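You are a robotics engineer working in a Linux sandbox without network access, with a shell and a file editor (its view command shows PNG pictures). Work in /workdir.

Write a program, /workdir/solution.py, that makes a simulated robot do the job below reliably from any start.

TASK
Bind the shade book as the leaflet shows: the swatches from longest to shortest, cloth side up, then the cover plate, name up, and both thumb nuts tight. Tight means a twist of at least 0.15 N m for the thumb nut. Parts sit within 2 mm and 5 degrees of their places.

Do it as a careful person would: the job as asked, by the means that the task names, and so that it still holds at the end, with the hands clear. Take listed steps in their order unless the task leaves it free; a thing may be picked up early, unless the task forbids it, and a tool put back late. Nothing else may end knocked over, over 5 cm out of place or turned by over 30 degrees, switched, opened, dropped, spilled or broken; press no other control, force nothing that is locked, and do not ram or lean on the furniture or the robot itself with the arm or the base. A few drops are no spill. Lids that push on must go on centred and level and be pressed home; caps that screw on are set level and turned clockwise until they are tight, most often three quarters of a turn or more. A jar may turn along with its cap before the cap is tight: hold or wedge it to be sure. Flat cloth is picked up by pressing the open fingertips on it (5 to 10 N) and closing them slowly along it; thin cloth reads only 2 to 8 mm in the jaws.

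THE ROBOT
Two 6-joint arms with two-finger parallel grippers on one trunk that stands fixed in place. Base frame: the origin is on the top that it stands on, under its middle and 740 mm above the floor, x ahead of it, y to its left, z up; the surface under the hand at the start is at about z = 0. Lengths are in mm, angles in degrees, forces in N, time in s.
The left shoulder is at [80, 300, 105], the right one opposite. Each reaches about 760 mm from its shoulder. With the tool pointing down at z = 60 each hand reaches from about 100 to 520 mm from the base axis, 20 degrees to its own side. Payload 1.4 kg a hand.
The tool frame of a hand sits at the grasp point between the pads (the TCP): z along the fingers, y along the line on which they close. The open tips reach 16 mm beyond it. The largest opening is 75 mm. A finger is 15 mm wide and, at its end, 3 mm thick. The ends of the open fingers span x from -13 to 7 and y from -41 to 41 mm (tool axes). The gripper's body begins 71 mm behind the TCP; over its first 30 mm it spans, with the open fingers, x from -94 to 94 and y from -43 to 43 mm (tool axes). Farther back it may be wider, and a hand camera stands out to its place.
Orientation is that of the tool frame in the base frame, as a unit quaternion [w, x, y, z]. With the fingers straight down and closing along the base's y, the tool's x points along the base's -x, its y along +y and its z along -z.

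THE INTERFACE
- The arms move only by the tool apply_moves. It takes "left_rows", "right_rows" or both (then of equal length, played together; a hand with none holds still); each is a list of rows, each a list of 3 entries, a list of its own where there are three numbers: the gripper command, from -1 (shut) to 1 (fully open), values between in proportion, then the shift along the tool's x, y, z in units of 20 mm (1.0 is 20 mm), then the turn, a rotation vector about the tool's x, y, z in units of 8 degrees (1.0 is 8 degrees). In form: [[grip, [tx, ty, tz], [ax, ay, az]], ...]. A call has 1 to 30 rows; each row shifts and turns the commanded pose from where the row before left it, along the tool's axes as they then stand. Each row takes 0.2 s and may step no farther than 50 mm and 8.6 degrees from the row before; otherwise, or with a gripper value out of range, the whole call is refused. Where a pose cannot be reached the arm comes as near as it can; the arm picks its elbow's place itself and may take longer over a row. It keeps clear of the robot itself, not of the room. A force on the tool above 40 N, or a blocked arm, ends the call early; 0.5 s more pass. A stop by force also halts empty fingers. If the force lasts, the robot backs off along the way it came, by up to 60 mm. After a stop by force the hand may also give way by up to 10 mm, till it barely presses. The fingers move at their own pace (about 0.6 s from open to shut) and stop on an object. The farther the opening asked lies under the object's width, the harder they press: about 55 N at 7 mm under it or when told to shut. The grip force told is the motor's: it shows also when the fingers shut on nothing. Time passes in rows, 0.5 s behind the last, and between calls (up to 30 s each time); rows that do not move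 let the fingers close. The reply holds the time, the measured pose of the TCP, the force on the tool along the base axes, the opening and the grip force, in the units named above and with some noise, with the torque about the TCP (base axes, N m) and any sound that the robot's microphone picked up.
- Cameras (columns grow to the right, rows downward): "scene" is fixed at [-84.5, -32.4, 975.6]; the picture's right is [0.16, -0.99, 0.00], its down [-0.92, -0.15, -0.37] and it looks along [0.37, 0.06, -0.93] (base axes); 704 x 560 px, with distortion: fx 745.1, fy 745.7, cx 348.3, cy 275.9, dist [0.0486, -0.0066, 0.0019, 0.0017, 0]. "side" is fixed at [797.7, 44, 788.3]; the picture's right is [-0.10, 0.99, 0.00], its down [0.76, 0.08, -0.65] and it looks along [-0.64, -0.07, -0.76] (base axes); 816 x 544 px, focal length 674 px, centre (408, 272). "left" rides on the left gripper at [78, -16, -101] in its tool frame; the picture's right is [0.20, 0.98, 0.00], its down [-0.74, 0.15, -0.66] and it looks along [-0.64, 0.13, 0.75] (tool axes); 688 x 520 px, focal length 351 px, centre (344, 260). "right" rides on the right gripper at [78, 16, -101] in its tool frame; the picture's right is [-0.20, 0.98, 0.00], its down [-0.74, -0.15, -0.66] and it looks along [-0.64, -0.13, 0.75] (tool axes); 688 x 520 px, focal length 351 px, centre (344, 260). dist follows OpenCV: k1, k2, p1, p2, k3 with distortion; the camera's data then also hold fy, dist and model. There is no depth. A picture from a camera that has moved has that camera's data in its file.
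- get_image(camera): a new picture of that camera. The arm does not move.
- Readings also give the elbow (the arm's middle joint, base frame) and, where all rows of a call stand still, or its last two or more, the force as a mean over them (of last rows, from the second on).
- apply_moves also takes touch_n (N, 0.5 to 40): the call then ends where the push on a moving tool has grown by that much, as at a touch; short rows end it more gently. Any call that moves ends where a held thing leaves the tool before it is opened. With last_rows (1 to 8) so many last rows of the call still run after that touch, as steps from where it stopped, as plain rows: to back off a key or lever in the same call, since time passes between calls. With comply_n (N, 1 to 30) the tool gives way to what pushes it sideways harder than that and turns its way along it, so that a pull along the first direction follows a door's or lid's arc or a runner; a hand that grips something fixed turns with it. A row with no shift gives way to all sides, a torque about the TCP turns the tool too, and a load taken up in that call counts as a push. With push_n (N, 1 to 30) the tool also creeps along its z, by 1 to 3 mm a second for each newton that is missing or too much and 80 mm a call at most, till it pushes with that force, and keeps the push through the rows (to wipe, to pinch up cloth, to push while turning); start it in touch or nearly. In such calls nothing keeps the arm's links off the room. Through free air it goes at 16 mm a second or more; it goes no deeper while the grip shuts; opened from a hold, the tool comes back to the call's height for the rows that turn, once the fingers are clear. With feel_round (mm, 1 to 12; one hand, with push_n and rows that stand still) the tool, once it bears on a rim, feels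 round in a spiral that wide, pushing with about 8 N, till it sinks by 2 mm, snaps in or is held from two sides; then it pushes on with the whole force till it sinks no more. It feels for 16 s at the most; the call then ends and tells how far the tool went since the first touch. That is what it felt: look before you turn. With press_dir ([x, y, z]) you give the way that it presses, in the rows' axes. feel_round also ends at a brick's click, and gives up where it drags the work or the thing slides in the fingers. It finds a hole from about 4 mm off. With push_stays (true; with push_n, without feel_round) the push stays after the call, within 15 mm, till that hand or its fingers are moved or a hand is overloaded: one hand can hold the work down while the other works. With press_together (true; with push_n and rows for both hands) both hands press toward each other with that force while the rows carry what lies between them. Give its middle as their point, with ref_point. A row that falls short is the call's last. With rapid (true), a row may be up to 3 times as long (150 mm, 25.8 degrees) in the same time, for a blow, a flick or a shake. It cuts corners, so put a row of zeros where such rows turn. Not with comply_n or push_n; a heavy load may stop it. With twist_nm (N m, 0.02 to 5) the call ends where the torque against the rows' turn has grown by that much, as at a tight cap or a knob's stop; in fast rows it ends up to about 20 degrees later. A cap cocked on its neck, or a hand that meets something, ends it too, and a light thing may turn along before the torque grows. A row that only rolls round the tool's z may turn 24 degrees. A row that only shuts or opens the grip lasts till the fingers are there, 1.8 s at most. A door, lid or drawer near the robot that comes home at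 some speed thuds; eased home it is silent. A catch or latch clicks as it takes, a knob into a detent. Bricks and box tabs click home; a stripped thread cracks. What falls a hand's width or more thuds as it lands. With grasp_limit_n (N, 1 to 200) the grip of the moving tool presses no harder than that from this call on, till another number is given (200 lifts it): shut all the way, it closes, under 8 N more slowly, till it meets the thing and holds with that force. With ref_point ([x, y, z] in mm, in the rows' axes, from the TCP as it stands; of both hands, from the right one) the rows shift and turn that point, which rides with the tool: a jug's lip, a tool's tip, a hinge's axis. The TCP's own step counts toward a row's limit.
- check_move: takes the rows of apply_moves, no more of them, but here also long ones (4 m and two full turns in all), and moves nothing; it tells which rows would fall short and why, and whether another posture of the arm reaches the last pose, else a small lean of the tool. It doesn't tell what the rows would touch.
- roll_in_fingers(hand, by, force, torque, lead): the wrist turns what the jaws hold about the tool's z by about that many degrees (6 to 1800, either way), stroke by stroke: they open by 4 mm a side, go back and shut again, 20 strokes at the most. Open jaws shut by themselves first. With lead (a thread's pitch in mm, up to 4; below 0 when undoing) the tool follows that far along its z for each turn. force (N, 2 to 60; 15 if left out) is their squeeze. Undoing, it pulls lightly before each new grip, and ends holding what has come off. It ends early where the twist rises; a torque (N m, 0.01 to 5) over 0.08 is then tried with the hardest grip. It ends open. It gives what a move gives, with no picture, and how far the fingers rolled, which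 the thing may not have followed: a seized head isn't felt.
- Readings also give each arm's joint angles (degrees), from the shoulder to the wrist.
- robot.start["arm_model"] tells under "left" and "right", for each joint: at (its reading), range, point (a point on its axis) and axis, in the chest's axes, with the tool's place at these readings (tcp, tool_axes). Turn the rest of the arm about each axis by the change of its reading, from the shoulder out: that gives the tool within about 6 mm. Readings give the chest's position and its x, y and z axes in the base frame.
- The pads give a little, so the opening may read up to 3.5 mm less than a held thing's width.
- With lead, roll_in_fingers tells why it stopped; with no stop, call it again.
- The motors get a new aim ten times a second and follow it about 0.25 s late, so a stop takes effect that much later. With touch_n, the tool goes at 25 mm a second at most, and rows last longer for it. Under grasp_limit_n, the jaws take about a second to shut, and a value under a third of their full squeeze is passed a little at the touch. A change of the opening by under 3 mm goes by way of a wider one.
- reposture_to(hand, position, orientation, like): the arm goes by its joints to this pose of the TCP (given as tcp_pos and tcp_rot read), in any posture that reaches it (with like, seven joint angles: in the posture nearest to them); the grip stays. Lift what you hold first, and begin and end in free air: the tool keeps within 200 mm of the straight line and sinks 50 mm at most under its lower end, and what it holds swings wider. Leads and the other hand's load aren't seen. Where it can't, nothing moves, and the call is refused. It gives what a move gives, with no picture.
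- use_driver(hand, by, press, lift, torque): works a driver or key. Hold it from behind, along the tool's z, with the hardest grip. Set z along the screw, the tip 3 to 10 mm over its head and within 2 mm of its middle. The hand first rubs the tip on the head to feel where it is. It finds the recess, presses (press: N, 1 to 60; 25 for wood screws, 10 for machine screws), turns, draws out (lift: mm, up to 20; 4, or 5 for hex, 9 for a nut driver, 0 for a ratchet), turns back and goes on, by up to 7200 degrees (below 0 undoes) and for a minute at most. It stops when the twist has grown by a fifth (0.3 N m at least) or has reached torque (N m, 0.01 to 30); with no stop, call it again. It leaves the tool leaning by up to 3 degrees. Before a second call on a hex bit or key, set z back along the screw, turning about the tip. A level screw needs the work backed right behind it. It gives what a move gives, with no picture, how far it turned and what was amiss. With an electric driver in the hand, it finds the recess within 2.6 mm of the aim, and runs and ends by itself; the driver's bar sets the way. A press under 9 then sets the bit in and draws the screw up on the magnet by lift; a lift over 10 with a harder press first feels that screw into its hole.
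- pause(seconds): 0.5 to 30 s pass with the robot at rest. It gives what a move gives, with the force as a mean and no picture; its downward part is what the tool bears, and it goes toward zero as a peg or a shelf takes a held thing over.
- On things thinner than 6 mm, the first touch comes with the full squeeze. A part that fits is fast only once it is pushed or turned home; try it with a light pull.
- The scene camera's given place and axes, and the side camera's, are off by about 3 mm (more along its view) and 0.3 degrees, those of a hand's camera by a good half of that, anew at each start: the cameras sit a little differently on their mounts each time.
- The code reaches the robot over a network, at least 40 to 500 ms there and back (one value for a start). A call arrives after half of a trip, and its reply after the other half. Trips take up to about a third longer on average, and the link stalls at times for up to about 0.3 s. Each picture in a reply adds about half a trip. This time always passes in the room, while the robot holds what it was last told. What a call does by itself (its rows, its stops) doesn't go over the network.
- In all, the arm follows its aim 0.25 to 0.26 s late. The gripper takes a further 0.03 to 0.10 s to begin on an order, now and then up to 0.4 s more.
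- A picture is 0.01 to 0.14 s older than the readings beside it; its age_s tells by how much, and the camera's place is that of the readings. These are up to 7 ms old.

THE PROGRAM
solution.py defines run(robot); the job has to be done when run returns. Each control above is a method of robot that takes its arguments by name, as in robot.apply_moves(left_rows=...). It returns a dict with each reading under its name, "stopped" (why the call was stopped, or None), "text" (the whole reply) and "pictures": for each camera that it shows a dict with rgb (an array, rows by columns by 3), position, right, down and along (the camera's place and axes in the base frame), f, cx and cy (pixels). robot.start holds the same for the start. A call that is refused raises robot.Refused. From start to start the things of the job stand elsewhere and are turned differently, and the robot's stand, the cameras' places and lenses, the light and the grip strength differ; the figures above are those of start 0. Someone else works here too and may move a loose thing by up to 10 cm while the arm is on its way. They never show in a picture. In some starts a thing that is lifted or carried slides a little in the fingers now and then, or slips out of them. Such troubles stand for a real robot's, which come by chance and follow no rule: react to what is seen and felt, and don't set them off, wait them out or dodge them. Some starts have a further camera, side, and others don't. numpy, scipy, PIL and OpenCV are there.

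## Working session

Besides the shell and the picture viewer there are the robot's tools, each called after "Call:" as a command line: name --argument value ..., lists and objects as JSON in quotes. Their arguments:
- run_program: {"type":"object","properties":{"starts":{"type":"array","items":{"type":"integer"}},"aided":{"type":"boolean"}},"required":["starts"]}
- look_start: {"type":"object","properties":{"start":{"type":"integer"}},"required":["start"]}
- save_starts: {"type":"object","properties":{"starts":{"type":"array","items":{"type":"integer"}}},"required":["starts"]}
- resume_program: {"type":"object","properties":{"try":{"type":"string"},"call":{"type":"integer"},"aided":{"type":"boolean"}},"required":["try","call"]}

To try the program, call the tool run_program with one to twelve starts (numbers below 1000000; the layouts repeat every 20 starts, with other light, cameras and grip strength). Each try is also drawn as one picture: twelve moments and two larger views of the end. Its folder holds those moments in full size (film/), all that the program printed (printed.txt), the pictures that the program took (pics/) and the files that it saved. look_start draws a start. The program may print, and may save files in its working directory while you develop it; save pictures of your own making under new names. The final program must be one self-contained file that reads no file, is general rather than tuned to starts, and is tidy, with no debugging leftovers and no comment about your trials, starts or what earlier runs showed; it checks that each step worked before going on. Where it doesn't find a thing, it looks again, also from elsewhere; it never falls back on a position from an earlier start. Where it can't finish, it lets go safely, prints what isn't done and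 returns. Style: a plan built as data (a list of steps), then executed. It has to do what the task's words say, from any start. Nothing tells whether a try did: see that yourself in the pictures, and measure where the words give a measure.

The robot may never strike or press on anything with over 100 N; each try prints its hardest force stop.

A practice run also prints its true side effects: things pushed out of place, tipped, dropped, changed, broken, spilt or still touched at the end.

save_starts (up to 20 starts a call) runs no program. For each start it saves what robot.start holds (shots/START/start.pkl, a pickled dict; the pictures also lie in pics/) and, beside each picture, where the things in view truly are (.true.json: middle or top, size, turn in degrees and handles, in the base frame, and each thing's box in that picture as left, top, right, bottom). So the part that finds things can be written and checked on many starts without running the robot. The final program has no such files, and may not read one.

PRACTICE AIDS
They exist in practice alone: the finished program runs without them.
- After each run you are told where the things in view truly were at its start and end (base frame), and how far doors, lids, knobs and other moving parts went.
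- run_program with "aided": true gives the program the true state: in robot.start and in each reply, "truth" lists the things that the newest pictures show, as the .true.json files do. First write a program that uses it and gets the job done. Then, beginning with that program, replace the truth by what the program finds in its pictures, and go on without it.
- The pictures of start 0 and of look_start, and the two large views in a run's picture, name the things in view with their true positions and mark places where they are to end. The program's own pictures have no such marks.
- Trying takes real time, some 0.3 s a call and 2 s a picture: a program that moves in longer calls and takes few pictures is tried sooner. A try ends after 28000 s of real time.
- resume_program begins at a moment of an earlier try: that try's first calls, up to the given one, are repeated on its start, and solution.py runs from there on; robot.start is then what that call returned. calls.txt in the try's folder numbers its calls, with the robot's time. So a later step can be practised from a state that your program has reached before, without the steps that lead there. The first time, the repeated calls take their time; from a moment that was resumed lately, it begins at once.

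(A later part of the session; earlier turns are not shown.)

View /workdir/pics/v.png

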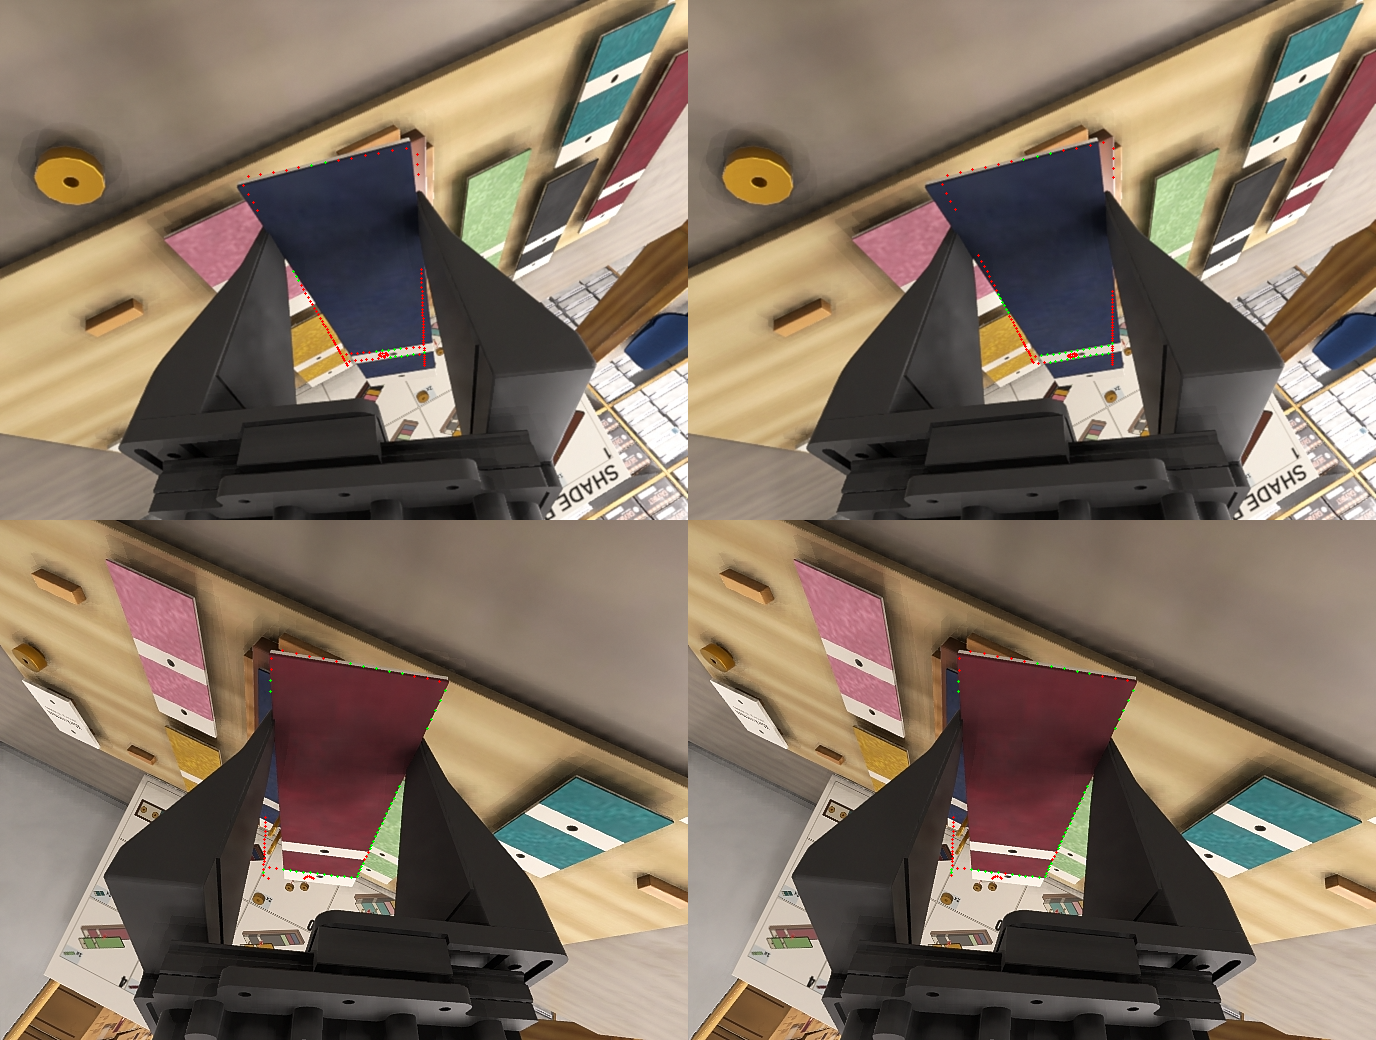

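```bash
cd /workdir; ls; ls src dev; wc -l src/*.py; cat dev/build.sh; cat dev/final.py
```

```text
dev
pics
runs
shots
solution.py
src
start0
summ.py
dev:
build.sh
cam.py
d1.py
d2.py
e1.py
e10.py
e2.py
e3.py
e4.py
e5.py
e6.py
e7.py
e8.py
e9.py
ed.py
final.py
kin.py
lg.py
mc1.txt
mot.py
mv.py
off.py
pnp.pkl
r1.py
resume.txt
st.py
t1.py
t10.py
t11.py
t12.py
t13.py
t2.py
t3.py
t4.py
t5.py
t6.py
t7.py
t8.py
t9.py
u1.py
u2.py
u3.py
u4.py
u5.py
u6.py
u7.py
v1.py
v2.py
v3.py
v3a.txt
v3b.txt
view.py
vis.py
w1.py
w2.pkl
w2.py
w3.py
w4.py
w5.py
w6.py
w7.py
w8.py
x1.py
x2.py
x3.py
x4.py
y1.py
y2.py
y3.py
y4.py
y5.py
y6.py
y7.py
y8.py
y9.py

src:
dbg.py
old
p1_geometry.py
p2_vision.py
p3_arm.py
p4_job.py
p5_plates.py
p6_nuts.py
p7_plan.py
    65 src/dbg.py
   184 src/p1_geometry.py
   484 src/p2_vision.py
   325 src/p3_arm.py
   272 src/p4_job.py
   248 src/p5_plates.py
   321 src/p6_nuts.py
    64 src/p7_plan.py
  1963 total
#!/bin/bash
cd /workdir/src; cat p[0-9]_*.py $1 dbg.py > ../solution.py; python3 -c "import ast;ast.parse(open('../solution.py').read())"
import glob,ast,re
src=''.join(open(f).read() for f in sorted(glob.glob('/workdir/src/p[0-9]_*.py')))
L=src.split('\n'); drop=set()
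for n in ast.walk(ast.parse(src)):
    if isinstance(n,ast.Expr) and isinstance(n.value,ast.Call) and getattr(n.value.func,'id','') in('note','checkpoint'): drop|=set(range(n.lineno-1,n.end_lineno))
    if isinstance(n,ast.Assign) and ast.unparse(n.targets[0]) in('view.fit','view.held'): drop.add(n.lineno-1)
out='\n'.join(l for i,l in enumerate(L) if i not in drop); ast.parse(out); open('/workdir/solution.py','w').write(out)
print(len(out.split('\n')),'lines; longest',max(map(len,out.split('\n'))))
```

```bash
cd /workdir/src; cat p1_geometry.py p3_arm.py
```

```text
"""Binds the shade book: seven swatches and the cover go on the two posts, then both nuts are screwed tight.

The parts are known by their shapes and colours. The scene camera finds them; the hand cameras, fitted to the
parts' edges, tell where the hands truly are. Lengths are in mm, angles in degrees unless they are joint vectors.
"""
import collections
import contextlib
import functools
import heapq
import itertools

import cv2
import numpy as np
from scipy.linalg import block_diag
from scipy.optimize import linprog
from scipy.spatial.transform import Rotation

# The plates in binding order, with their lengths. A plate's frame lies on its top face, midway between
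# the holes, with x toward the head end; the back's frame lies likewise between the posts. A nut's frame
# lies in the middle of its head, with z away from the collar. The board's frame lies in the middle of its top.
LENGTH = {'blue': 238, 'red': 216, 'green': 194, 'black': 172, 'yellow': 150, 'pink': 128, 'teal': 106, 'cover': 84}
THICKNESS = {name: 4.0 if name == 'cover' else 3.0 for name in LENGTH}
HEAD, HALF_WIDTH, HOLE_X, HOLE_RADIUS = 42.0, 28.0, 26.0, 2.85
BOARD_TOP, RISER_HEIGHT, BACK_THICKNESS, POST_HEIGHT = 11.0, 9.0, 12.0, 34.0
NUT_RADIUS, NUT_TOP, NUT_BOTTOM, COLLAR_RADIUS, BORE_RADIUS = 12.35, 5.0, 9.0, 6.9, 2.75
# The board's fittings: a cradle for the back, and a pair of risers for each plate.
CRADLE = 74.0
RISERS = {'blue': (-3, -190), 'red': (8, 280), 'green': (19, 100), 'black': (65, 190), 'yellow': (76, -100),
          'pink': (-84, -100), 'teal': (-93, 190), 'cover': (84, -280)}
WALL = 640.0  # the table ends at a wall, this far to the right of the board's middle
FINGER_END = 14.7
UP = np.array([0.0, 0.0, 1.0])


class Trouble(Exception):
    """A step did not work out; it may be tried again."""


class Stopped(Trouble):
    """The robot ended a move early."""


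def rot(v):
    return cv2.Rodrigues(np.asarray(v, float))[0]


def rotvec(R):
    return Rotation.from_matrix(R).as_rotvec()


def unit(v):
    return np.asarray(v, float) / (np.linalg.norm(v) + 1e-12)


def angle(a, b):
    return float(np.degrees(np.arccos(np.clip(unit(a) @ unit(b), -1, 1))))


def pose(R=np.eye(3), t=(0, 0, 0)):
    T = np.eye(4)
    T[:3, :3], T[:3, 3] = R, t
    return T


def inv(T):
    return pose(T[:3, :3].T, -T[:3, :3].T @ T[:3, 3])


def carry(T, X):
    return np.asarray(X, float) @ T[:3, :3].T + T[:3, 3]


def level(x, y, z, yaw=0.0):
    return pose(rot(UP * np.radians(yaw)), (x, y, z))


def raised(T, dz):
    return pose(t=UP * dz) @ T


def moved(T, step, pivot):
    """T shifted by step[:3] and turned by the rotation vector step[3:] about the pivot."""
    R = rot(step[3:])
    return pose(R, pivot + step[:3] - R @ pivot) @ T


def motion(A, B, pivot):
    """The step that moves A to B."""
    M = B @ inv(A)
    return np.r_[carry(M, pivot) - pivot, rotvec(M[:3, :3])]


def spread(sigmas, axes=np.eye(3)):
    """The covariance of a small motion, from how far it may go along the axes and turn about them."""
    both = np.kron(np.eye(2), axes)
    return both @ np.diag(np.r_[sigmas[:3], np.radians(sigmas[3:])] ** 2) @ both.T


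def backed(T, distance):
    return T @ pose(t=-UP * distance)


def outside(over):
    """The distance from a box, given how far the points lie beyond its faces; below zero inside."""
    return np.linalg.norm(np.maximum(over, 0), axis=-1) + np.minimum(over.max(-1), 0)


def yaw_of(T):
    return float(np.degrees(np.arctan2(T[1, 0], T[0, 0])))


def tilt_of(T):
    return angle(T[:3, 2], UP)


def bearing_of(v):
    return float(np.degrees(np.arctan2(v[1], v[0])))


def heading_of(tool):
    return float(np.degrees(np.arctan2(-tool[0, 1], tool[1, 1])))


def hand_axes(heading, lean):
    """Fingers down with the camera behind them; lean swings the fingertips forward about the closing line."""
    return rot(UP * np.radians(heading)) @ rot([0, -np.radians(lean), 0]) @ np.diag([-1.0, 1.0, -1.0])


class Chain:
    """An arm's kinematics, from the model that the robot gives."""
    JOINTS = [0, 1, 3, 4, 5, 6]

    def __init__(self, model, chest):
        self.at = np.radians(model['at'])[self.JOINTS]
        self.limits = np.radians(model['range'])[self.JOINTS] + np.radians([3, -3])
        self.limits[2, 0] = np.radians(30)
        self.points = np.array(model['point'])[self.JOINTS] + chest
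        self.axes = np.array([unit(a) for a in np.array(model['axis'])[self.JOINTS]])
        self.tool = pose(Rotation.from_matrix(np.array(model['tool_axes']).T).as_matrix(), np.add(model['tcp'], chest))
        self.foot = self.points[0, :2]

    def forward(self, q):
        """The tool's pose, its Jacobian and the joints' places."""
        R, t, axes, points = np.eye(3), np.zeros(3), np.empty((6, 3)), np.empty((6, 3))
        for i in range(6):
            axes[i], points[i] = R @ self.axes[i], R @ self.points[i] + t
            R = R @ rot(self.axes[i] * (q[i] - self.at[i]))
            t = points[i] - R @ self.points[i]
        T = pose(R, t) @ self.tool
        return T, np.vstack([np.cross(axes, T[:3, 3] - points).T, axes.T]), points

    def solve(self, T, near=None, leaning=False):
        """The joint angles for a tool pose, or None where it is out of reach; if need be and allowed, the tool leans."""
        if near is None:
            wrist = carry(T, [-45, 0, -165])[:2] - self.foot
            bearing = np.arctan2(wrist[1], wrist[0])
            roll = (np.radians(heading_of(T)) - bearing + np.pi) % (2 * np.pi) - np.pi
            near = np.array([bearing * self.axes[0, 2], 0.2, 1.7, 1.0, np.pi / 2, roll * np.sign(self.axes[5, 2])])
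        q, weight = np.clip(near, *self.limits.T), np.array([1, 1, 1, 200, 200, 200.0])
        for _ in range(25):
            now, J, _ = self.forward(q)
            error = np.r_[T[:3, 3] - now[:3, 3], rotvec(T[:3, :3] @ now[:3, :3].T)] * weight
            if np.linalg.norm(error) < 0.03:
                return q
            J = J * weight[:, None]
            step = np.linalg.solve(J.T @ J + 16 * np.eye(6), J.T @ error)
            q = np.clip(q + step * min(1, 0.5 / np.abs(step).max()), *self.limits.T)
        if leaning:
            about = unit(np.cross([*(T[:2, 3] - self.foot), 0], UP))
            for lean in np.radians(np.arange(1.5, 16, 1.5)):
                q = self.solve(pose(rot(about * lean) @ T[:3, :3], T[:3, 3]), near)
                if q is not None:
                    return q
        return None

    def solve_place(self, point, q):
        """The joint angles that bring the tool to a point with the wrist left as it is, or None."""
        for _ in range(25):
            now, J, _ = self.forward(q)
            error, J = point - now[:3, 3], J[:3] * [1, 1, 1, 0, 0, 0]
            if np.linalg.norm(error) < 0.1:
                return q
            q = np.clip(q + np.linalg.solve(J.T @ J + 16 * np.eye(6), J.T @ error), *self.limits.T)
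        return None


# ---------------------------------------------------------------- moving

FRICTION = np.radians([0.45, 1.4, 0.9, 0.95, 0.9, 0.75])  # how far each joint trails its command
OPEN = 75.0
SELF_ROOM = 18.0  # what the hand keeps from the robot itself where it can
HAND_RADIUS, WRIST_RADIUS = 125.0, 75.0  # what the hand's axis and the arm's joints keep from the wall
SHOULDER = np.eye(6)[1]


class Drift:
    """What an arm's readings miss, learnt from pictures by a Kalman filter.

    The state: the joints' offsets, the sag of shoulder and elbow, the place of the world's frame,
    and last a rest that fades as the arm moves on.
    """
    REST = spread((0.9, 0.9, 0.9, 0.2, 0.2, 0.2))
    PRIOR = block_diag(np.diag(np.radians([0.7, 1.2, 1.2, 2, 1.5, 1.5, 0.06, 0.08]) ** 2), spread((7, 7, 2, 0.3, 0.3, 0.3)), REST)

    def __init__(self, chain):
        self.chain, self.state, self.covariance, self.seen_at = chain, np.zeros(20), self.PRIOR.copy(), np.zeros(6)
        self.state[6:8] = np.radians(0.12)

    def kept(self, q):
        return 0.9 * np.exp(-np.abs(q - self.seen_at).max() / np.radians(8))

    def design(self, q, kept=1.0):
        T, J, points = self.chain.forward(q)
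        elbow, wrist = (points[2:4, :2] - points[1, :2]) @ unit(points[3, :2] - self.chain.foot) / 100
        world = np.eye(6)
        world[:3, 3:] = np.cross(np.eye(3), T[:3, 3] - [300, 0, 0]).T
        return np.c_[J, J[:, 1] * (1.25 * elbow + 1.9 * wrist - 7), J[:, 2] * (1.9 * (wrist - elbow) - 4.5), world, kept * np.eye(6)]

    def error(self, q):
        return self.design(q, self.kept(q)) @ self.state

    def arrive(self, q):
        """Moves the filter to these joint angles; gives the covariance of the tool's pose there."""
        fade = np.r_[np.ones(14), np.full(6, self.kept(q))]
        self.state, self.covariance, self.seen_at = self.state * fade, self.covariance * np.outer(fade, fade), q
        self.covariance[14:, 14:] += (1 - fade[-1] ** 2) * self.REST
        return self.design(q) @ self.covariance @ self.design(q).T

    def learn(self, step, covariance):
        H = self.design(self.seen_at)
        before = H @ self.covariance @ H.T
        gain = self.covariance @ H.T @ np.linalg.inv(before)
        self.state = self.state + gain @ step
        self.covariance = self.covariance - gain @ (before - covariance) @ gain.T


class Arm:
    """One arm, commanded joint by joint. Poses are true ones: the readings with their drift put right."""

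    def __init__(self, robot, side, start):
        self.robot, self.side, self.sign = robot, side, 1 if side == 'left' else -1
        self.chain = Chain(start['arm_model'][side], np.array(start['chest position']))
        self.drift = Drift(self.chain)
        self.read(start)
        self.command, self.opening = self.joints, self.gap
        self.nominal_camera = inv(self.reading) @ View(start['pictures'][side]).T
        self.camera, self.calibrated = self.nominal_camera, False
        self.kick = np.radians([0.8, 2.0, 1.3, 1.0, 1.0, 0.9])
        self.load, self.hold = None, np.eye(4)
        self.parked = self.located = False
        self.wall = -abs(self.chain.foot[1]) - 2 * HAND_RADIUS  # taken to be close until the board is found

    def read(self, reply):
        w, x, y, z = reply[self.side + '_tcp_rot']
        self.reading = pose(Rotation.from_quat([x, y, z, w]).as_matrix(), reply[self.side + '_tcp_pos'])
        self.joints = np.radians(reply[self.side + '_joint angles'])[Chain.JOINTS]
        self.gap = float(reply[self.side + '_finger_gap'])
        self.torque = np.array(reply[self.side + '_ft_torque'])
        self.place = {key: list(reply[f'{self.side}_{name}']) for key, name in
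                      (('position', 'tcp_pos'), ('orientation', 'tcp_rot'), ('like', 'joint angles'))}

    def tool(self):
        return moved(self.reading, self.drift.error(self.joints), self.reading[:3, 3])

    def held(self):
        return self.tool() @ self.hold

    def spans(self, thing):
        """Whether the fingers stand as far apart as this thing is wide."""
        return thing.width - 5 < self.gap < thing.width + 3

    def solve(self, T, near=None, leaning=False):
        q = self.chain.solve(raised(T, -3), near, True) if near is None else near
        for _ in range(2):
            if q is not None:
                q = self.chain.solve(moved(T, -self.drift.error(q), T[:3, 3]), q, leaning)
        return q

    def joints_for(self, T, near=None):
        q = self.solve(T, near, True)
        if q is None:
            raise Trouble(f'the {self.side} hand cannot reach {np.round(T[:3, 3])}')
        return q

    def suits(self, T, opening, need, bend=42.0):
        """Whether the arm reaches T with its elbow well bent, clear of the wall, and with this much room from the robot itself."""
        q = self.solve(T) if np.linalg.norm(T[:2, 3] - self.chain.foot) < 620 else None
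        return (q is not None and q[2] > np.radians(bend) and self.self_room(q, opening) > need
                and min(backed(T, 95)[1, 3] - HAND_RADIUS, self.chain.forward(q)[2][:, 1].min() - WRIST_RADIUS) > self.wall)

    def self_room(self, q, opening=None, shifts=np.zeros((1, 3))):
        """How far the hand, shifted by each of the shifts, is from the robot's own foot, shoulder, upper arm and trunk."""
        T, _, points = self.chain.forward(q)
        half = (opening or (self.gap if self.load else self.opening)) / 2
        balls = np.array([(74, -17 * self.sign, -116, 46)] + [(x, side * y, z, radius) for side in (-1, 1) for x, y, z, radius in (
            (-2, half, 0, 35), (-9, half + 6, -58, 47), (-36, half + 11, 9, 17), (-66, half + 26, -31, 18),
            (4, 46, -94, 22), (-62, 18, -91, 59))])
        X, turret, upper = carry(T, balls[:, :3]) + shifts[:, None], rot(UP * q[0]), unit(points[2] - points[1])
        boxes = ((X - points[0] * [1, 1, 0], (12, 85, 48)), ((X - points[1]) @ turret + [22, 0, 14], (33, 18, 25)), (X, (35, 35, 900)),
                 ((X - points[1]) @ np.c_[np.cross(turret[:, 1], upper), turret[:, 1], upper] - UP * 130, (21, 2, 143)))
        return (outside(np.array([np.abs(Y) - size for Y, size in boxes])) - balls[:, 3]).min((0, 2)).squeeze()

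    def rows(self, path, split=True):
        rows, now = [], self.chain.forward(self.command)[0]
        grip = float(np.clip(self.opening / OPEN * 2 - 1, -1, 1))
        for q in path:
            goal = self.chain.forward(q)[0]
            shift, turn = goal[:3, 3] - now[:3, 3], rotvec(now[:3, :3].T @ goal[:3, :3])
            n = int(max(np.linalg.norm(shift) / 45, np.degrees(np.linalg.norm(turn)) / 8.3) * split) + 1
            for i in range(n):
                axes = now[:3, :3] @ rot(turn * i / n)
                rows.append([grip, (axes.T @ shift / n / 20).tolist(), (np.degrees(turn) / n / 8).tolist()])
            now = goal
        return rows

    def reaches(self, path):
        """Asks the robot whether it can follow the path."""
        picks = np.unique(np.linspace(0, len(path) - 1, 30).round().astype(int))
        return 'short' not in self.robot.check_move(**{self.side + '_rows': self.rows([path[i] for i in picks], False)})['text']

    def play(self, path, slack=2 * FRICTION + np.radians(2.5), **options):
        """Commands the joint vectors one after the other, a row each unless the step is too long.

        Where the joints end more than the slack off, the arm has fallen short: its command then starts afresh.
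        """
        rows, self.parked = self.rows(path), False
        for i in range(0, len(rows), 30):
            reply = self.robot.apply_moves(**{self.side + '_rows': rows[i:i + 30]}, **options)
            self.read(reply)
            if reply['stopped']:
                self.command = self.joints
                raise Stopped(reply['stopped'])
        self.command = path[-1].copy()
        if (np.abs(self.joints - self.command) > slack).any():
            note('resync', self.side, np.degrees(self.command - self.joints))
            with contextlib.suppress(self.robot.Refused):
                self.read(self.robot.reposture_to(hand=self.side, **self.place))
            self.command = self.joints
        if self.load and not self.spans(self.load):
            raise Trouble(f'the {self.load.name} slipped from the fingers')

    def set_opening(self, opening, **options):
        self.opening = opening
        self.play([self.command], **options)

    def straight(self, T, step):
        """The joint vectors along the straight line to T."""
        q = self.joints
        A, B = self.chain.forward(q)[0], self.chain.forward(self.joints_for(T, q))[0]
        shift, turn = B[:3, 3] - A[:3, 3], rotvec(B[:3, :3] @ A[:3, :3].T)
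        n, path = int(max(np.linalg.norm(shift) / step, np.degrees(np.linalg.norm(turn)) / 6)) + 1, []
        for k in np.arange(1, n + 1) / n:
            q = self.chain.solve(moved(A, np.r_[shift, turn] * k, A[:3, 3]), q, True)
            if q is None:
                raise Trouble(f'the {self.side} hand has no straight way to {np.round(T[:3, 3])}')
            path.append(q)
        return path

    def glide(self, T, step=8.0):
        """Moves in a straight line, each joint's command leading by its friction."""
        path = self.straight(T, step)
        lead = FRICTION * np.clip((path[-1] - self.joints) / np.radians(0.6), -1, 1)
        self.play([q + lead for q in path] + [path[-1] + lead])

    def follow(self, poses):
        """Moves through the poses, a row each, each joint's command leading by its friction."""
        path = list(itertools.accumulate(poses, lambda q, T: self.joints_for(T, q), initial=self.joints))
        lead = FRICTION * np.clip(np.diff(path, axis=0) / np.radians(0.15), -1, 1)
        self.play([*(path[1:] + lead), path[-1] + lead[-1]], np.inf)

    def settle(self, T, way=None):
        """Moves to T and shakes the joints, ever less, into the middle of their friction bands."""
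        way = way or self.straight(T, 20)
        q = way[-1]
        shake = [q + FRICTION * a for a in (-2.0, 1.8, -1.6, 1.4, -1.2, 1.0, -0.8, 0.6)]
        shake = [np.clip(s, *(self.chain.limits + np.radians([-2, 2])).T) for s in shake] + [q]
        for path in (way + shake, shake):
            self.play(path, 0.6 * FRICTION + np.radians(0.25))
            if (self.command == q).all():
                return

    def kept_clear(self, T, near, need):
        """The joint angles for the reading T, moved outward as far as the hand needs to keep clear of the robot."""
        outward, best = unit([*(T[:2, 3] - self.chain.foot), 0]), (-np.inf, None)
        for out in range(0, 130, 5):
            q = self.chain.solve(pose(t=outward * out) @ T, near, True)
            near = self.chain.solve_place(T[:3, 3] + outward * out, near) if q is None else q
            if near is not None:
                best = max(best, (self.self_room(near), near), key=lambda b: b[0])
            if near is None or best[0] > need:
                break
        if best[1] is None:
            raise Trouble(f'the {self.side} hand has no way past {np.round(T[:3, 3])}')
        return best[1]

    def column(self, q, rise):
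        """The joint vectors from q upward."""
        T, way, own = self.chain.forward(q)[0], [q], self.self_room(q)
        for dz in np.linspace(0, rise, int(max(0.0, rise) / 18 + 1.9))[1:]:
            way.append(self.kept_clear(raised(T, dz), way[-1], min(SELF_ROOM, own - 6 + 0.3 * dz)))
        return way

    def way_to(self, T, height):
        """Up to the height, across by the joints without sinking, and down to T."""
        way, down = self.column(self.joints, height - self.tool()[2, 3]), self.column(self.joints_for(T), height - T[2, 3])
        a, b = way[-1], down[-1]
        A, B = (self.chain.forward(q)[0] for q in (a, b))
        n = int(max(np.linalg.norm(B[:3, 3] - A[:3, 3]) / 35, np.degrees(np.abs(b - a).max()) / 7)) + 2
        for k in (1 - np.cos(np.arange(1, n) * np.pi / n)) / 2:
            q = a + (b - a) * k
            between = self.chain.forward(q)[0]
            between[2, 3] = A[2, 3] + (B[2, 3] - A[2, 3]) * k
            way.append(self.kept_clear(between, q, min(SELF_ROOM, self.self_room(a) + 100 * k, self.self_room(b) + 100 * (1 - k)) - 1))
        return way[1:] + down[::-1]

    def travel(self, T, height):
        self.settle(T, self.way_to(T, height))

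    def let_go(self, rise):
        self.load = None
        self.set_opening(min(OPEN, self.gap + 20))
        self.glide(raised(self.tool(), rise), 12)

    def park(self, bearing=30.0, radius=300.0):
        spot = self.chain.foot + radius * np.array([np.cos(np.radians(bearing)), self.sign * np.sin(np.radians(bearing))])
        spot[1] = max(spot[1], self.wall + HAND_RADIUS)
        axes = hand_axes(bearing_of(spot - self.chain.foot), 10)
        self.play(self.way_to(pose(axes, (*spot, 140)), 105), FRICTION + np.radians(0.6))
        self.parked = bearing

    def nudge(self, change):
        """Steps joints by a fraction of a degree with one short pulse, whose strength adapts."""
        before, active = self.joints, np.abs(change) > np.radians(0.06)
        way = np.sign(change) * active
        self.play([before, before + way * (self.kick + 1.2 * np.abs(change)), before + change * active])
        gone = (self.joints - before) * way
        self.kick += active * np.clip(0.6 * (np.abs(change) - gone), -np.radians(0.25), np.radians(0.15))
        self.kick += active * (gone < np.radians(0.05)) * np.radians(0.1)
        self.kick = np.clip(self.kick, 0.8 * FRICTION, 3.5 * FRICTION)

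    def lower(self, depth):
        """Sinks by the shoulder alone, so that the other joints stay stuck where they are."""
        q = self.joints
        change = -depth / self.chain.forward(q)[1][2, 1]
        n = int(abs(depth) / 3) + 1
        self.play([q + SHOULDER * (np.sign(change) * FRICTION[1] + change * k / n) for k in range(1, n + 1)])

    def descend(self, T):
        """Glides down to T, puts right what it missed sideways, and presses on if it is still too high."""
        self.glide(T, 6)
        miss = (T - self.tool())[:3, 3] * [1, 1, 0]
        if np.linalg.norm(miss) > 2.5:
            self.glide(pose(t=0.3 * miss) @ T, 2)
        self.sink_to(T[2, 3])

    def sink_to(self, z):
        """Presses on with the shoulder until the tool is down at this height."""
        for attempt in range(3):
            left = self.tool()[2, 3] - z
            if left < 1:
                return
            if attempt == 0:
                self.lower(left)
            else:
                self.play([self.command - SHOULDER * min(left, 5) / self.chain.forward(self.joints)[1][2, 1]])

    def lowered(self, depth):
        """The rigid motion that `lower` makes."""
        _, J, _ = self.chain.forward(self.joints)
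        return moved(np.eye(4), J[:, 1] * -depth / J[2, 1], self.tool()[:3, 3])

    def miss(self, goal, span):
        """How far the load will be from the goal once it is lowered to it: x, y, and the turn as a length."""
        T = self.lowered(self.held()[2, 3] - goal[2, 3]) @ self.held()
        return np.r_[goal[:2, 3] - T[:2, 3], np.radians((yaw_of(goal) - yaw_of(T) + 180) % 360 - 180) * span]

    def trim(self, goal, span):
        """Brings the load over the goal by small steps of the wrist; tells whether it got there."""
        for attempt in range(7):
            error = self.miss(goal, span)
            if np.hypot(*error[:2]) + abs(error[2]) < 0.4 + 0.06 * attempt:
                return True
            T, J, _ = self.chain.forward(self.joints)
            lever = (T @ self.hold)[:3, 3] - T[:3, 3]
            J = np.vstack([(J[:3] + np.cross(J[3:].T, lever).T)[:2], J[5] * (span or 100)])[:, 3:]
            self.nudge(np.r_[0, 0, 0, np.linalg.solve(J.T @ J + 100 * np.eye(3), J.T @ error)])
        return False

    def scrub(self, width):
        """Circles the wrist while the shoulder keeps pressing, so that a hole slips over the post that it rests on."""
        middle = self.command
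        turns = np.arange(16) * np.pi / 4
        reach = FRICTION[3:] + np.array([width, width, 0.6 * width]) / 165
        self.play([middle + np.r_[0, 0, 0, reach * [np.cos(a), np.sin(a), np.cos(1.5 * a)]] for a in turns] + [middle])

    def swivel(self, point, pinch, lean, start, end, opening, **options):
        """Sets the opening, then turns the hand from one heading to another about the upright through the point.

        The pinch stays on the point. The joints take up their friction first, so that the turn itself is a clean one.
        """
        q, path = self.joints, []
        for heading in np.linspace(start, end, int(abs(end - start) / 7.5) + 2):
            R = hand_axes(heading, lean)
            q = self.joints_for(pose(R, point - R @ pinch), q)
            path.append(q)
        lead = FRICTION * np.clip(np.gradient(path, axis=0) / np.radians(0.15), -1, 1)
        self.opening, path = opening, list(path + lead)
        self.play([self.command, path[0]])
        self.play(path[1:] + path[-1:] * 3, **options)
```

```bash
cd /workdir/src; cat p4_job.py p7_plan.py
```

```text
# ---------------------------------------------------------------- the scene

TABLE = (40.0, 640.0, -560.0, 560.0)
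TRAVEL_HEIGHT = 98.0
NUT_PINCH = np.array([-1.5, 0.0, 10.5])  # where a nut's head sits between the pads
POSTS = {'far': HOLE_X, 'near': -HOLE_X}
ARM_BEARINGS = (30, 50, 5)  # where the arms are parked for one look of the scene camera after another
SEARCH_POINTS = [(x, side * y) for side in (-1, 1) for x, y in (
    (120, 400), (260, 430), (450, 420), (290, 290), (130, 190), (150, 30), (320, 110), (470, 160))]


@functools.cache
def hand_outline(opening):
    """Points on the hand, in the tool's frame, and the room that each should keep."""
    points = []
    for z in (14.7, 11, 7, 2, -4, -10, -20, -30, -40, -52):
        thickness, far = np.interp(-z, (-14.7, 8, 52), (2.7, 7, 36)), -6.3 - 0.82 * (14.7 - z)
        points += [(x, side * (opening / 2 + y), z) for x in np.linspace(far, 5.5, 5) for y in (0, thickness) for side in (-1, 1)]
    points += [(x, y, z) for x, z in ((-94, -71), (-45, -71), (10, -71), (94, -88)) for y in (-43, 0, 43)]
    points = np.array(points)
    return points, np.interp(-points[:, 2], (-14.7, -11, 0, 60), (0, 1.2, 3, 9))


def lean_for(hold):
    """The lean at which the hand holds its load upright."""
    return float(np.degrees(np.arctan2(-hold[0, 2], -hold[2, 2])))


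class Scene:
    """What is known of the things on the table, and the looks that keep it up to date."""

    def __init__(self, robot):
        self.robot = robot
        self.arms = [Arm(robot, side, robot.start) for side in ('right', 'left')]
        self.board, self.back, self.posts = Board(), Back(), Posts()
        self.plates = {name: Plate(name) for name in LENGTH}
        self.fixtures = Body('table and trunk', [], [], [[-300, -900, -50, 900, 900, 0], [-45, -45, 0, 45, 45, 900]])
        self.leaflet = Body('leaflet', [], [], [[0, -245, 0, 20, 245, 320]])
        self.known, self.stack, self.mounted = [], [], {}
        self.scene_fix = np.eye(4)

    def forget(self, thing):
        self.known = [body for body in self.known if body is not thing]
        self.mounted = {post: nut for post, nut in self.mounted.items() if nut is not thing}
        thing.landmark = False

    def others(self, thing):
        return [body for body in (*self.known, self.fixtures, self.leaflet) if body is not thing]

    def hand_room(self, tool, opening, but, shifts=np.zeros((1, 3))):
        """How far the hand, shifted by each of the shifts, is from everything but one thing, beyond its margins."""
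        (points, margins), others = hand_outline(opening), self.others(but)
        points = carry(tool, points)
        free, reach = room(points, others) - margins, np.linalg.norm(shifts, axis=1).max()
        near = free <= free.min() + 2 * reach
        return (room((points[near] + shifts[:, None]).reshape(-1, 3), others).reshape(len(shifts), -1) - margins[near]).min(1).squeeze()

    def clear_for(self, arm):
        for other in self.arms:
            if other is not arm and other.parked != ARM_BEARINGS[0]:
                other.park(ARM_BEARINGS[0])

    def picture(self, camera):
        return View(self.robot.get_image(camera=camera)['pictures'][camera])

    def overview(self, bearing=ARM_BEARINGS[0]):
        """The scene camera's picture, with the arms out of the way."""
        for arm in self.arms:
            if arm.parked != bearing:
                arm.park(bearing)
        view = self.picture('scene')
        view.T = self.scene_fix @ view.T
        return view

    def close_views(self, point, distance):
        """Looks at a point with a hand's camera, from one side after another; yields the pictures."""
        for arm in sorted(self.arms, key=lambda a: np.linalg.norm(point[:2] - a.chain.foot)):
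            for turn in (0, -55, 55):
                for back, lean in itertools.product((distance, 70), (15, 0, 30, -15, -30, 42)):
                    tool = backed(pose(hand_axes(bearing_of(point[:2] - arm.chain.foot) + turn, lean), point), back)
                    if arm.suits(tool, OPEN, SELF_ROOM) and self.hand_room(tool, OPEN, None) > 10:
                        self.clear_for(arm)
                        arm.opening = OPEN
                        arm.travel(tool, TRAVEL_HEIGHT)
                        yield self.look(arm)
                        break

    def searching(self):
        """Yields picture after picture to find something in: the scene camera's first, then the hands' from all round."""
        for bearing in ARM_BEARINGS:
            yield self.overview(bearing)
        if 'side' in self.robot.start['pictures']:
            yield self.picture('side')
        for x, y in SEARCH_POINTS:
            yield from itertools.islice(self.close_views(np.array([x, y, 0.0]), 170), 1)

    def lay_out(self, T):
        self.board.T = T
        self.back.T = self.posts.T = self.board.cradle()
        self.leaflet.T = T @ pose(rot([0, np.radians(28), 0]), (172, 0, -BOARD_TOP))
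        for plate in self.plates.values():
            plate.T = self.board.risers(plate)

    def survey(self):
        """Finds the board, and which plates lie on their risers."""
        view, plates = self.overview(), list(self.plates.values())
        best, found = 0.45, None
        for T in candidates(view, self.back, TABLE, BOARD_TOP + BACK_THICKNESS, range(-88, 90, 4)):
            self.lay_out(T @ pose(t=(-CRADLE, 0, -BACK_THICKNESS)))
            things = (self.board, *plates)
            for reaches in ((10, 7, 4), (4, 3, 2)):
                share = Fit(view, things, things, {things: spread((6, 6, 4, 0.3, 0.3, 2))}, reaches).share()
            if share > best:
                best, found = share, self.board.T
        if found is None:
            raise Trouble('the board is not in sight')
        self.lay_out(level(*found[:2, 3], BOARD_TOP, yaw_of(found)))
        self.scene_fix = self.board.T @ inv(found) @ self.scene_fix
        view.T = self.board.T @ inv(found) @ view.T
        self.known = [self.board, self.back, self.posts, *plates]
        for arm in self.arms:
            arm.wall = carry(self.board.T, [0, -WALL, 0])[1]
        note('survey', best, self.board.T[:3, 3], yaw_of(self.board.T))
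        self.review(view)

    def review(self, view, but=None):
        """Checks in the scene camera's picture that the waiting plates still lie where they did."""
        for plate in self.plates.values():
            if plate in self.known and plate not in self.stack and plate is not but:
                before = plate.T
                fit = Fit(view, self.known, [plate], {plate: spread((3, 3, 0.1, 0.1, 0.1, 2))}, (6, 4, 2))
                if fit.sought.get(plate, 0) < 40 or (fit.share() > 0.55 and np.abs(fit.step * [1, 1, 0, 0, 0, 80]).max() < 1.3):
                    plate.T = before
                    continue
                note('review', plate.name, fit.share(), fit.step)
                plate.landmark = False
                if fit.share() < 0.55:
                    self.forget(plate)
                    if not self.spot(view, plate):
                        plate.T = before
                        self.known.append(plate)

    def fit_plate(self, view, plate, guesses, doubt, reaches):
        """Fits a plate that may lie anyhow on top of the rest, from each of the guesses.

        Gives how many of its edge points the best fit has matched, and their share of those in sight.
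        """
        best = (0.0, 0.0, plate.T)
        for plate.T in guesses:
            Fit(view, [], [plate], {plate: doubt}, reaches)
            fit = Fit(view, [], [plate], {plate: doubt}, (4, 3, 2))
            if plate.T[2, 2] > 0 and fit.total() > best[0] and plate.shows_its_colour(view):
                best = fit.total(), fit.share(), plate.T
        total, share, plate.T = best
        return total, share

    def spot(self, view, plate):
        """Searches the scene camera's whole picture for a plate, and lets it come to rest on what lies below.

        The cover's outline is the same both ways round: it is taken not to have turned about since it was last seen.
        """
        yaws = yaw_of(plate.T) + np.arange(-84, 85, 6) if plate.name == 'cover' else range(0, 360, 6)
        guesses = [pose(t=unit(view.eye - T[:3, 3]) * rise) @ plate.tipped(T, roll, 0)
                   for T in candidates(view, plate, TABLE, 28, yaws, [self.leaflet], 4)
                   for rise, roll in ((0, 0), (25, 0), (8, -25), (8, 25), (8, -50), (8, 50))]
        before = plate.T
        if self.fit_plate(view, plate, guesses, spread((5, 5, 6, 10, 10, 5)), (7, 5, 3))[0] < 0.4 * len(plate.edges):
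            plate.T = before
            return False
        ray, under = unit(plate.T[:3, 3] - view.eye), plate.underside()
        below = [body for body in self.others(plate) if body is not self.posts]
        shift = next((s for s in range(-40, 40) if room(under + s * ray, below).min() < 0), 0)
        plate.T, plate.landmark = pose(t=shift * ray) @ plate.T, False
        self.known.append(plate)
        note('spot', plate.name, plate.T[:3, 3], np.degrees(rotvec(plate.T[:3, :3])), shift)
        return True

    def calibrate(self, arm, view):
        """Finds where the hand's camera sits from where it shows the fingertips."""
        tips, best = Fingertips(arm.gap), 0.55
        for offset in [(0, 0, 0), (0, 2.5, 0), (0, -2.5, 0), (2, 0, 2), (-2, 0, -2)]:
            tips.T = arm.reading @ pose(t=offset)
            share = Fit(view, [], [tips], {tips: spread((3, 3, 3, 0.01, 0.01, 0.01))}, (12, 8, 5, 3, 2)).share()
            if share > best:
                best, arm.camera, arm.calibrated = share, inv(tips.T) @ view.T, share > 0.75

    def look(self, arm):
        """Takes a picture with the hand's camera and finds from it where the hand and its load truly are."""
        view = self.picture(arm.side)
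        arm.reading = view.T @ inv(arm.nominal_camera)
        if not arm.calibrated and arm.gap > 60:
            self.calibrate(arm, view)
        doubt = arm.drift.arrive(arm.joints)
        view.T, view.pivot = arm.tool() @ arm.camera, arm.tool()[:3, 3]
        view.cover_gripper(arm.tool(), arm.gap)
        if arm.load:
            self.see_load(arm, view)
        guess, scenery = view.T, [body for body in self.known if body.landmark]
        fit = Fit(view, self.known, scenery, {view: doubt}, (8, 5, 3, 2))
        if not arm.located or (fit.share() < 0.45 and sum(fit.sought.values()) > 150):
            view.T = guess
            aim_by_colour(view, scenery)
            Fit(view, self.known, scenery, {view: spread((6, 6, 6, 3, 3, 3))}, (12, 8, 5))
            step, view.T = motion(guess, view.T, view.pivot), guess
            wider = Fit(view, self.known, scenery, {view: doubt}, (5, 3, 2), step)
            if wider.total() > max(90, fit.total()):
                fit = wider
        view.sure = fit.share() > 0.45 and fit.total() > (20 if arm.located else 90)
        view.fit = fit
        if view.sure:
            arm.drift.learn(fit.step, np.linalg.inv(fit.information))
            arm.located = True
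        view.T = arm.tool() @ arm.camera
        if arm.load:
            arm.load.T = arm.held()
        return view

    def see_load(self, arm, view):
        """Finds how the load lies in the fingers."""
        load, tool = arm.load, arm.tool()
        close = (0.4, 0.3, 0.4, 0.5, 1, 0.5) if isinstance(load, Nut) else (3, 1, 3, 3, 4, 2)
        trials = [(close, 0, 0)] + [((3, 1, 3, 3, 6, 2), dx, turn) for dx in (0, -7, 7) for turn in (0, -10, 10, -22, 22)]
        best, found = 0.0, None
        for sigmas, dx, turn in trials:
            load.T = moved(tool @ arm.hold, np.r_[tool[:3, 0] * dx, tool[:3, 1] * np.radians(turn)], carry(tool, NUT_PINCH))
            share = Fit(view, [], [load], {load: spread(sigmas, tool[:3, :3])}, (12, 8, 5, 3, 2)).share()
            if share > best:
                best, found = share, load.T
            if best > 0.75:
                break
        view.held = best
        if best < 0.45:
            raise Trouble(f'the {load.name} is not seen in the fingers')
        load.T, arm.hold = found, inv(tool) @ found

    def refit_book(self, view):
        """The back has some play in its cradle: finds where it lies now."""
        book = (self.back, self.posts, *self.stack, *self.mounted.values())
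        Fit(view, self.known, [body for body in self.known if body.landmark],
            {view: spread((0.5, 0.5, 0.5, 0.1, 0.1, 0.1)), book: spread((0.7, 0.7, 0.01, 0.01, 0.01, 0.25))}, (4, 3, 2))
        note('book', (inv(self.board.cradle()) @ self.back.T)[:3, 3], yaw_of(self.back.T) - yaw_of(self.board.T))

    def align(self, arm, goal, span):
        """Hovers with the load over the goal, so that lowering it takes it there."""
        for _ in range(6):
            view = self.look(arm)
            error, height = arm.miss(goal, span), arm.held()[2, 3] - goal[2, 3]
            off = np.hypot(*error[:2]) + abs(error[2])
            note('hover', error, height, np.degrees(rotvec(arm.held()[:3, :3])))
            if not view.sure:
                raise Trouble('the board is not seen from over the posts')
            if off > 5 or tilt_of(arm.lowered(height) @ arm.held()) > 3 or height < 4:
                arm.settle(inv(arm.lowered(15)) @ goal @ inv(arm.hold))
            elif arm.trim(goal, span) and off < 1.2:
                return

    def thread(self, arm, meet, span, sunk):
        """Slips the load over the posts, whose tips it reaches at the pose `meet`, by more than `sunk`."""
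        arm.travel(raised(meet, 16) @ inv(arm.hold), TRAVEL_HEIGHT + 4)
        for _ in range(3):
            self.align(arm, meet, span)
            arm.lower(arm.held()[2, 3] - meet[2, 3] + 11)
            for width in (0.8, 1.6, 2.6, None):
                note('in', (inv(meet) @ arm.held())[:3, 3], np.degrees(rotvec(arm.held()[:3, :3])))
                if arm.held()[2, 3] < meet[2, 3] - sunk:
                    return
                if width:
                    arm.scrub(width)
            arm.settle(raised(meet, 16) @ inv(arm.hold))
        raise Trouble(f'the {arm.load.name} does not go on')


# ---------------------------------------------------------------- the plan

PLAN = [('survey',), *(('bind', name) for name in LENGTH), ('fasten', 'far'), ('fasten', 'near'), ('retighten', 'far')]
ATTEMPTS = 8


class Job:
    def __init__(self, robot):
        self.scene = Scene(robot)
        self.plates, self.nuts = PlateWork(self.scene), NutWork(self.scene)
        self.actions = {'survey': self.scene.survey, 'bind': self.plates.bind, 'fasten': self.nuts.fasten,
                        'retighten': self.nuts.fasten}
        self.mishaps = (Trouble, robot.Refused, np.linalg.LinAlgError)

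    def attempt(self, action, *what):
        """Tells whether the step got done; after each mishap it starts afresh."""
        for _ in range(ATTEMPTS):
            try:
                self.actions[action](*what)
                return True
            except self.mishaps as mishap:
                print(action, *what, '-', mishap)
                note('TROUBLE', action, what, mishap)
                self.stand_clear()
        return False

    def stand_clear(self):
        """Puts down what the hands hold and takes them out of the way."""
        for arm in self.scene.arms:
            for step in (self.put_back, self.put_back, self.let_go, Arm.park):
                try:
                    if not arm.parked:
                        step(arm)
                except self.mishaps as mishap:
                    print('clearing the', arm.side, 'hand -', mishap)
                    note('TROUBLE clearing', mishap)

    def put_back(self, arm):
        if arm.load and arm.spans(arm.load):
            (self.nuts if isinstance(arm.load, Nut) else self.plates).put_back(arm)

    def let_go(self, arm):
        load, arm.load = arm.load, None
        if load:
            self.scene.forget(load)
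            if arm.spans(load):
                here = arm.tool() @ arm.hold
                arm.glide(raised(arm.tool(), floor_under(here[:3, 3], self.scene.known) + 12 - here[2, 3]), 6)
        if arm.opening < max(arm.gap - 5, 1):
            arm.let_go(20)


def run(robot):
    job = Job(robot)
    for i, step in enumerate(PLAN):
        if not job.attempt(*step):
            print('Not done:', '; '.join(' '.join(step) for step in PLAN[i:]))
            break
        checkpoint(job, step)
    else:
        print('The book is bound and both nuts are tight.')
    job.stand_clear()
```

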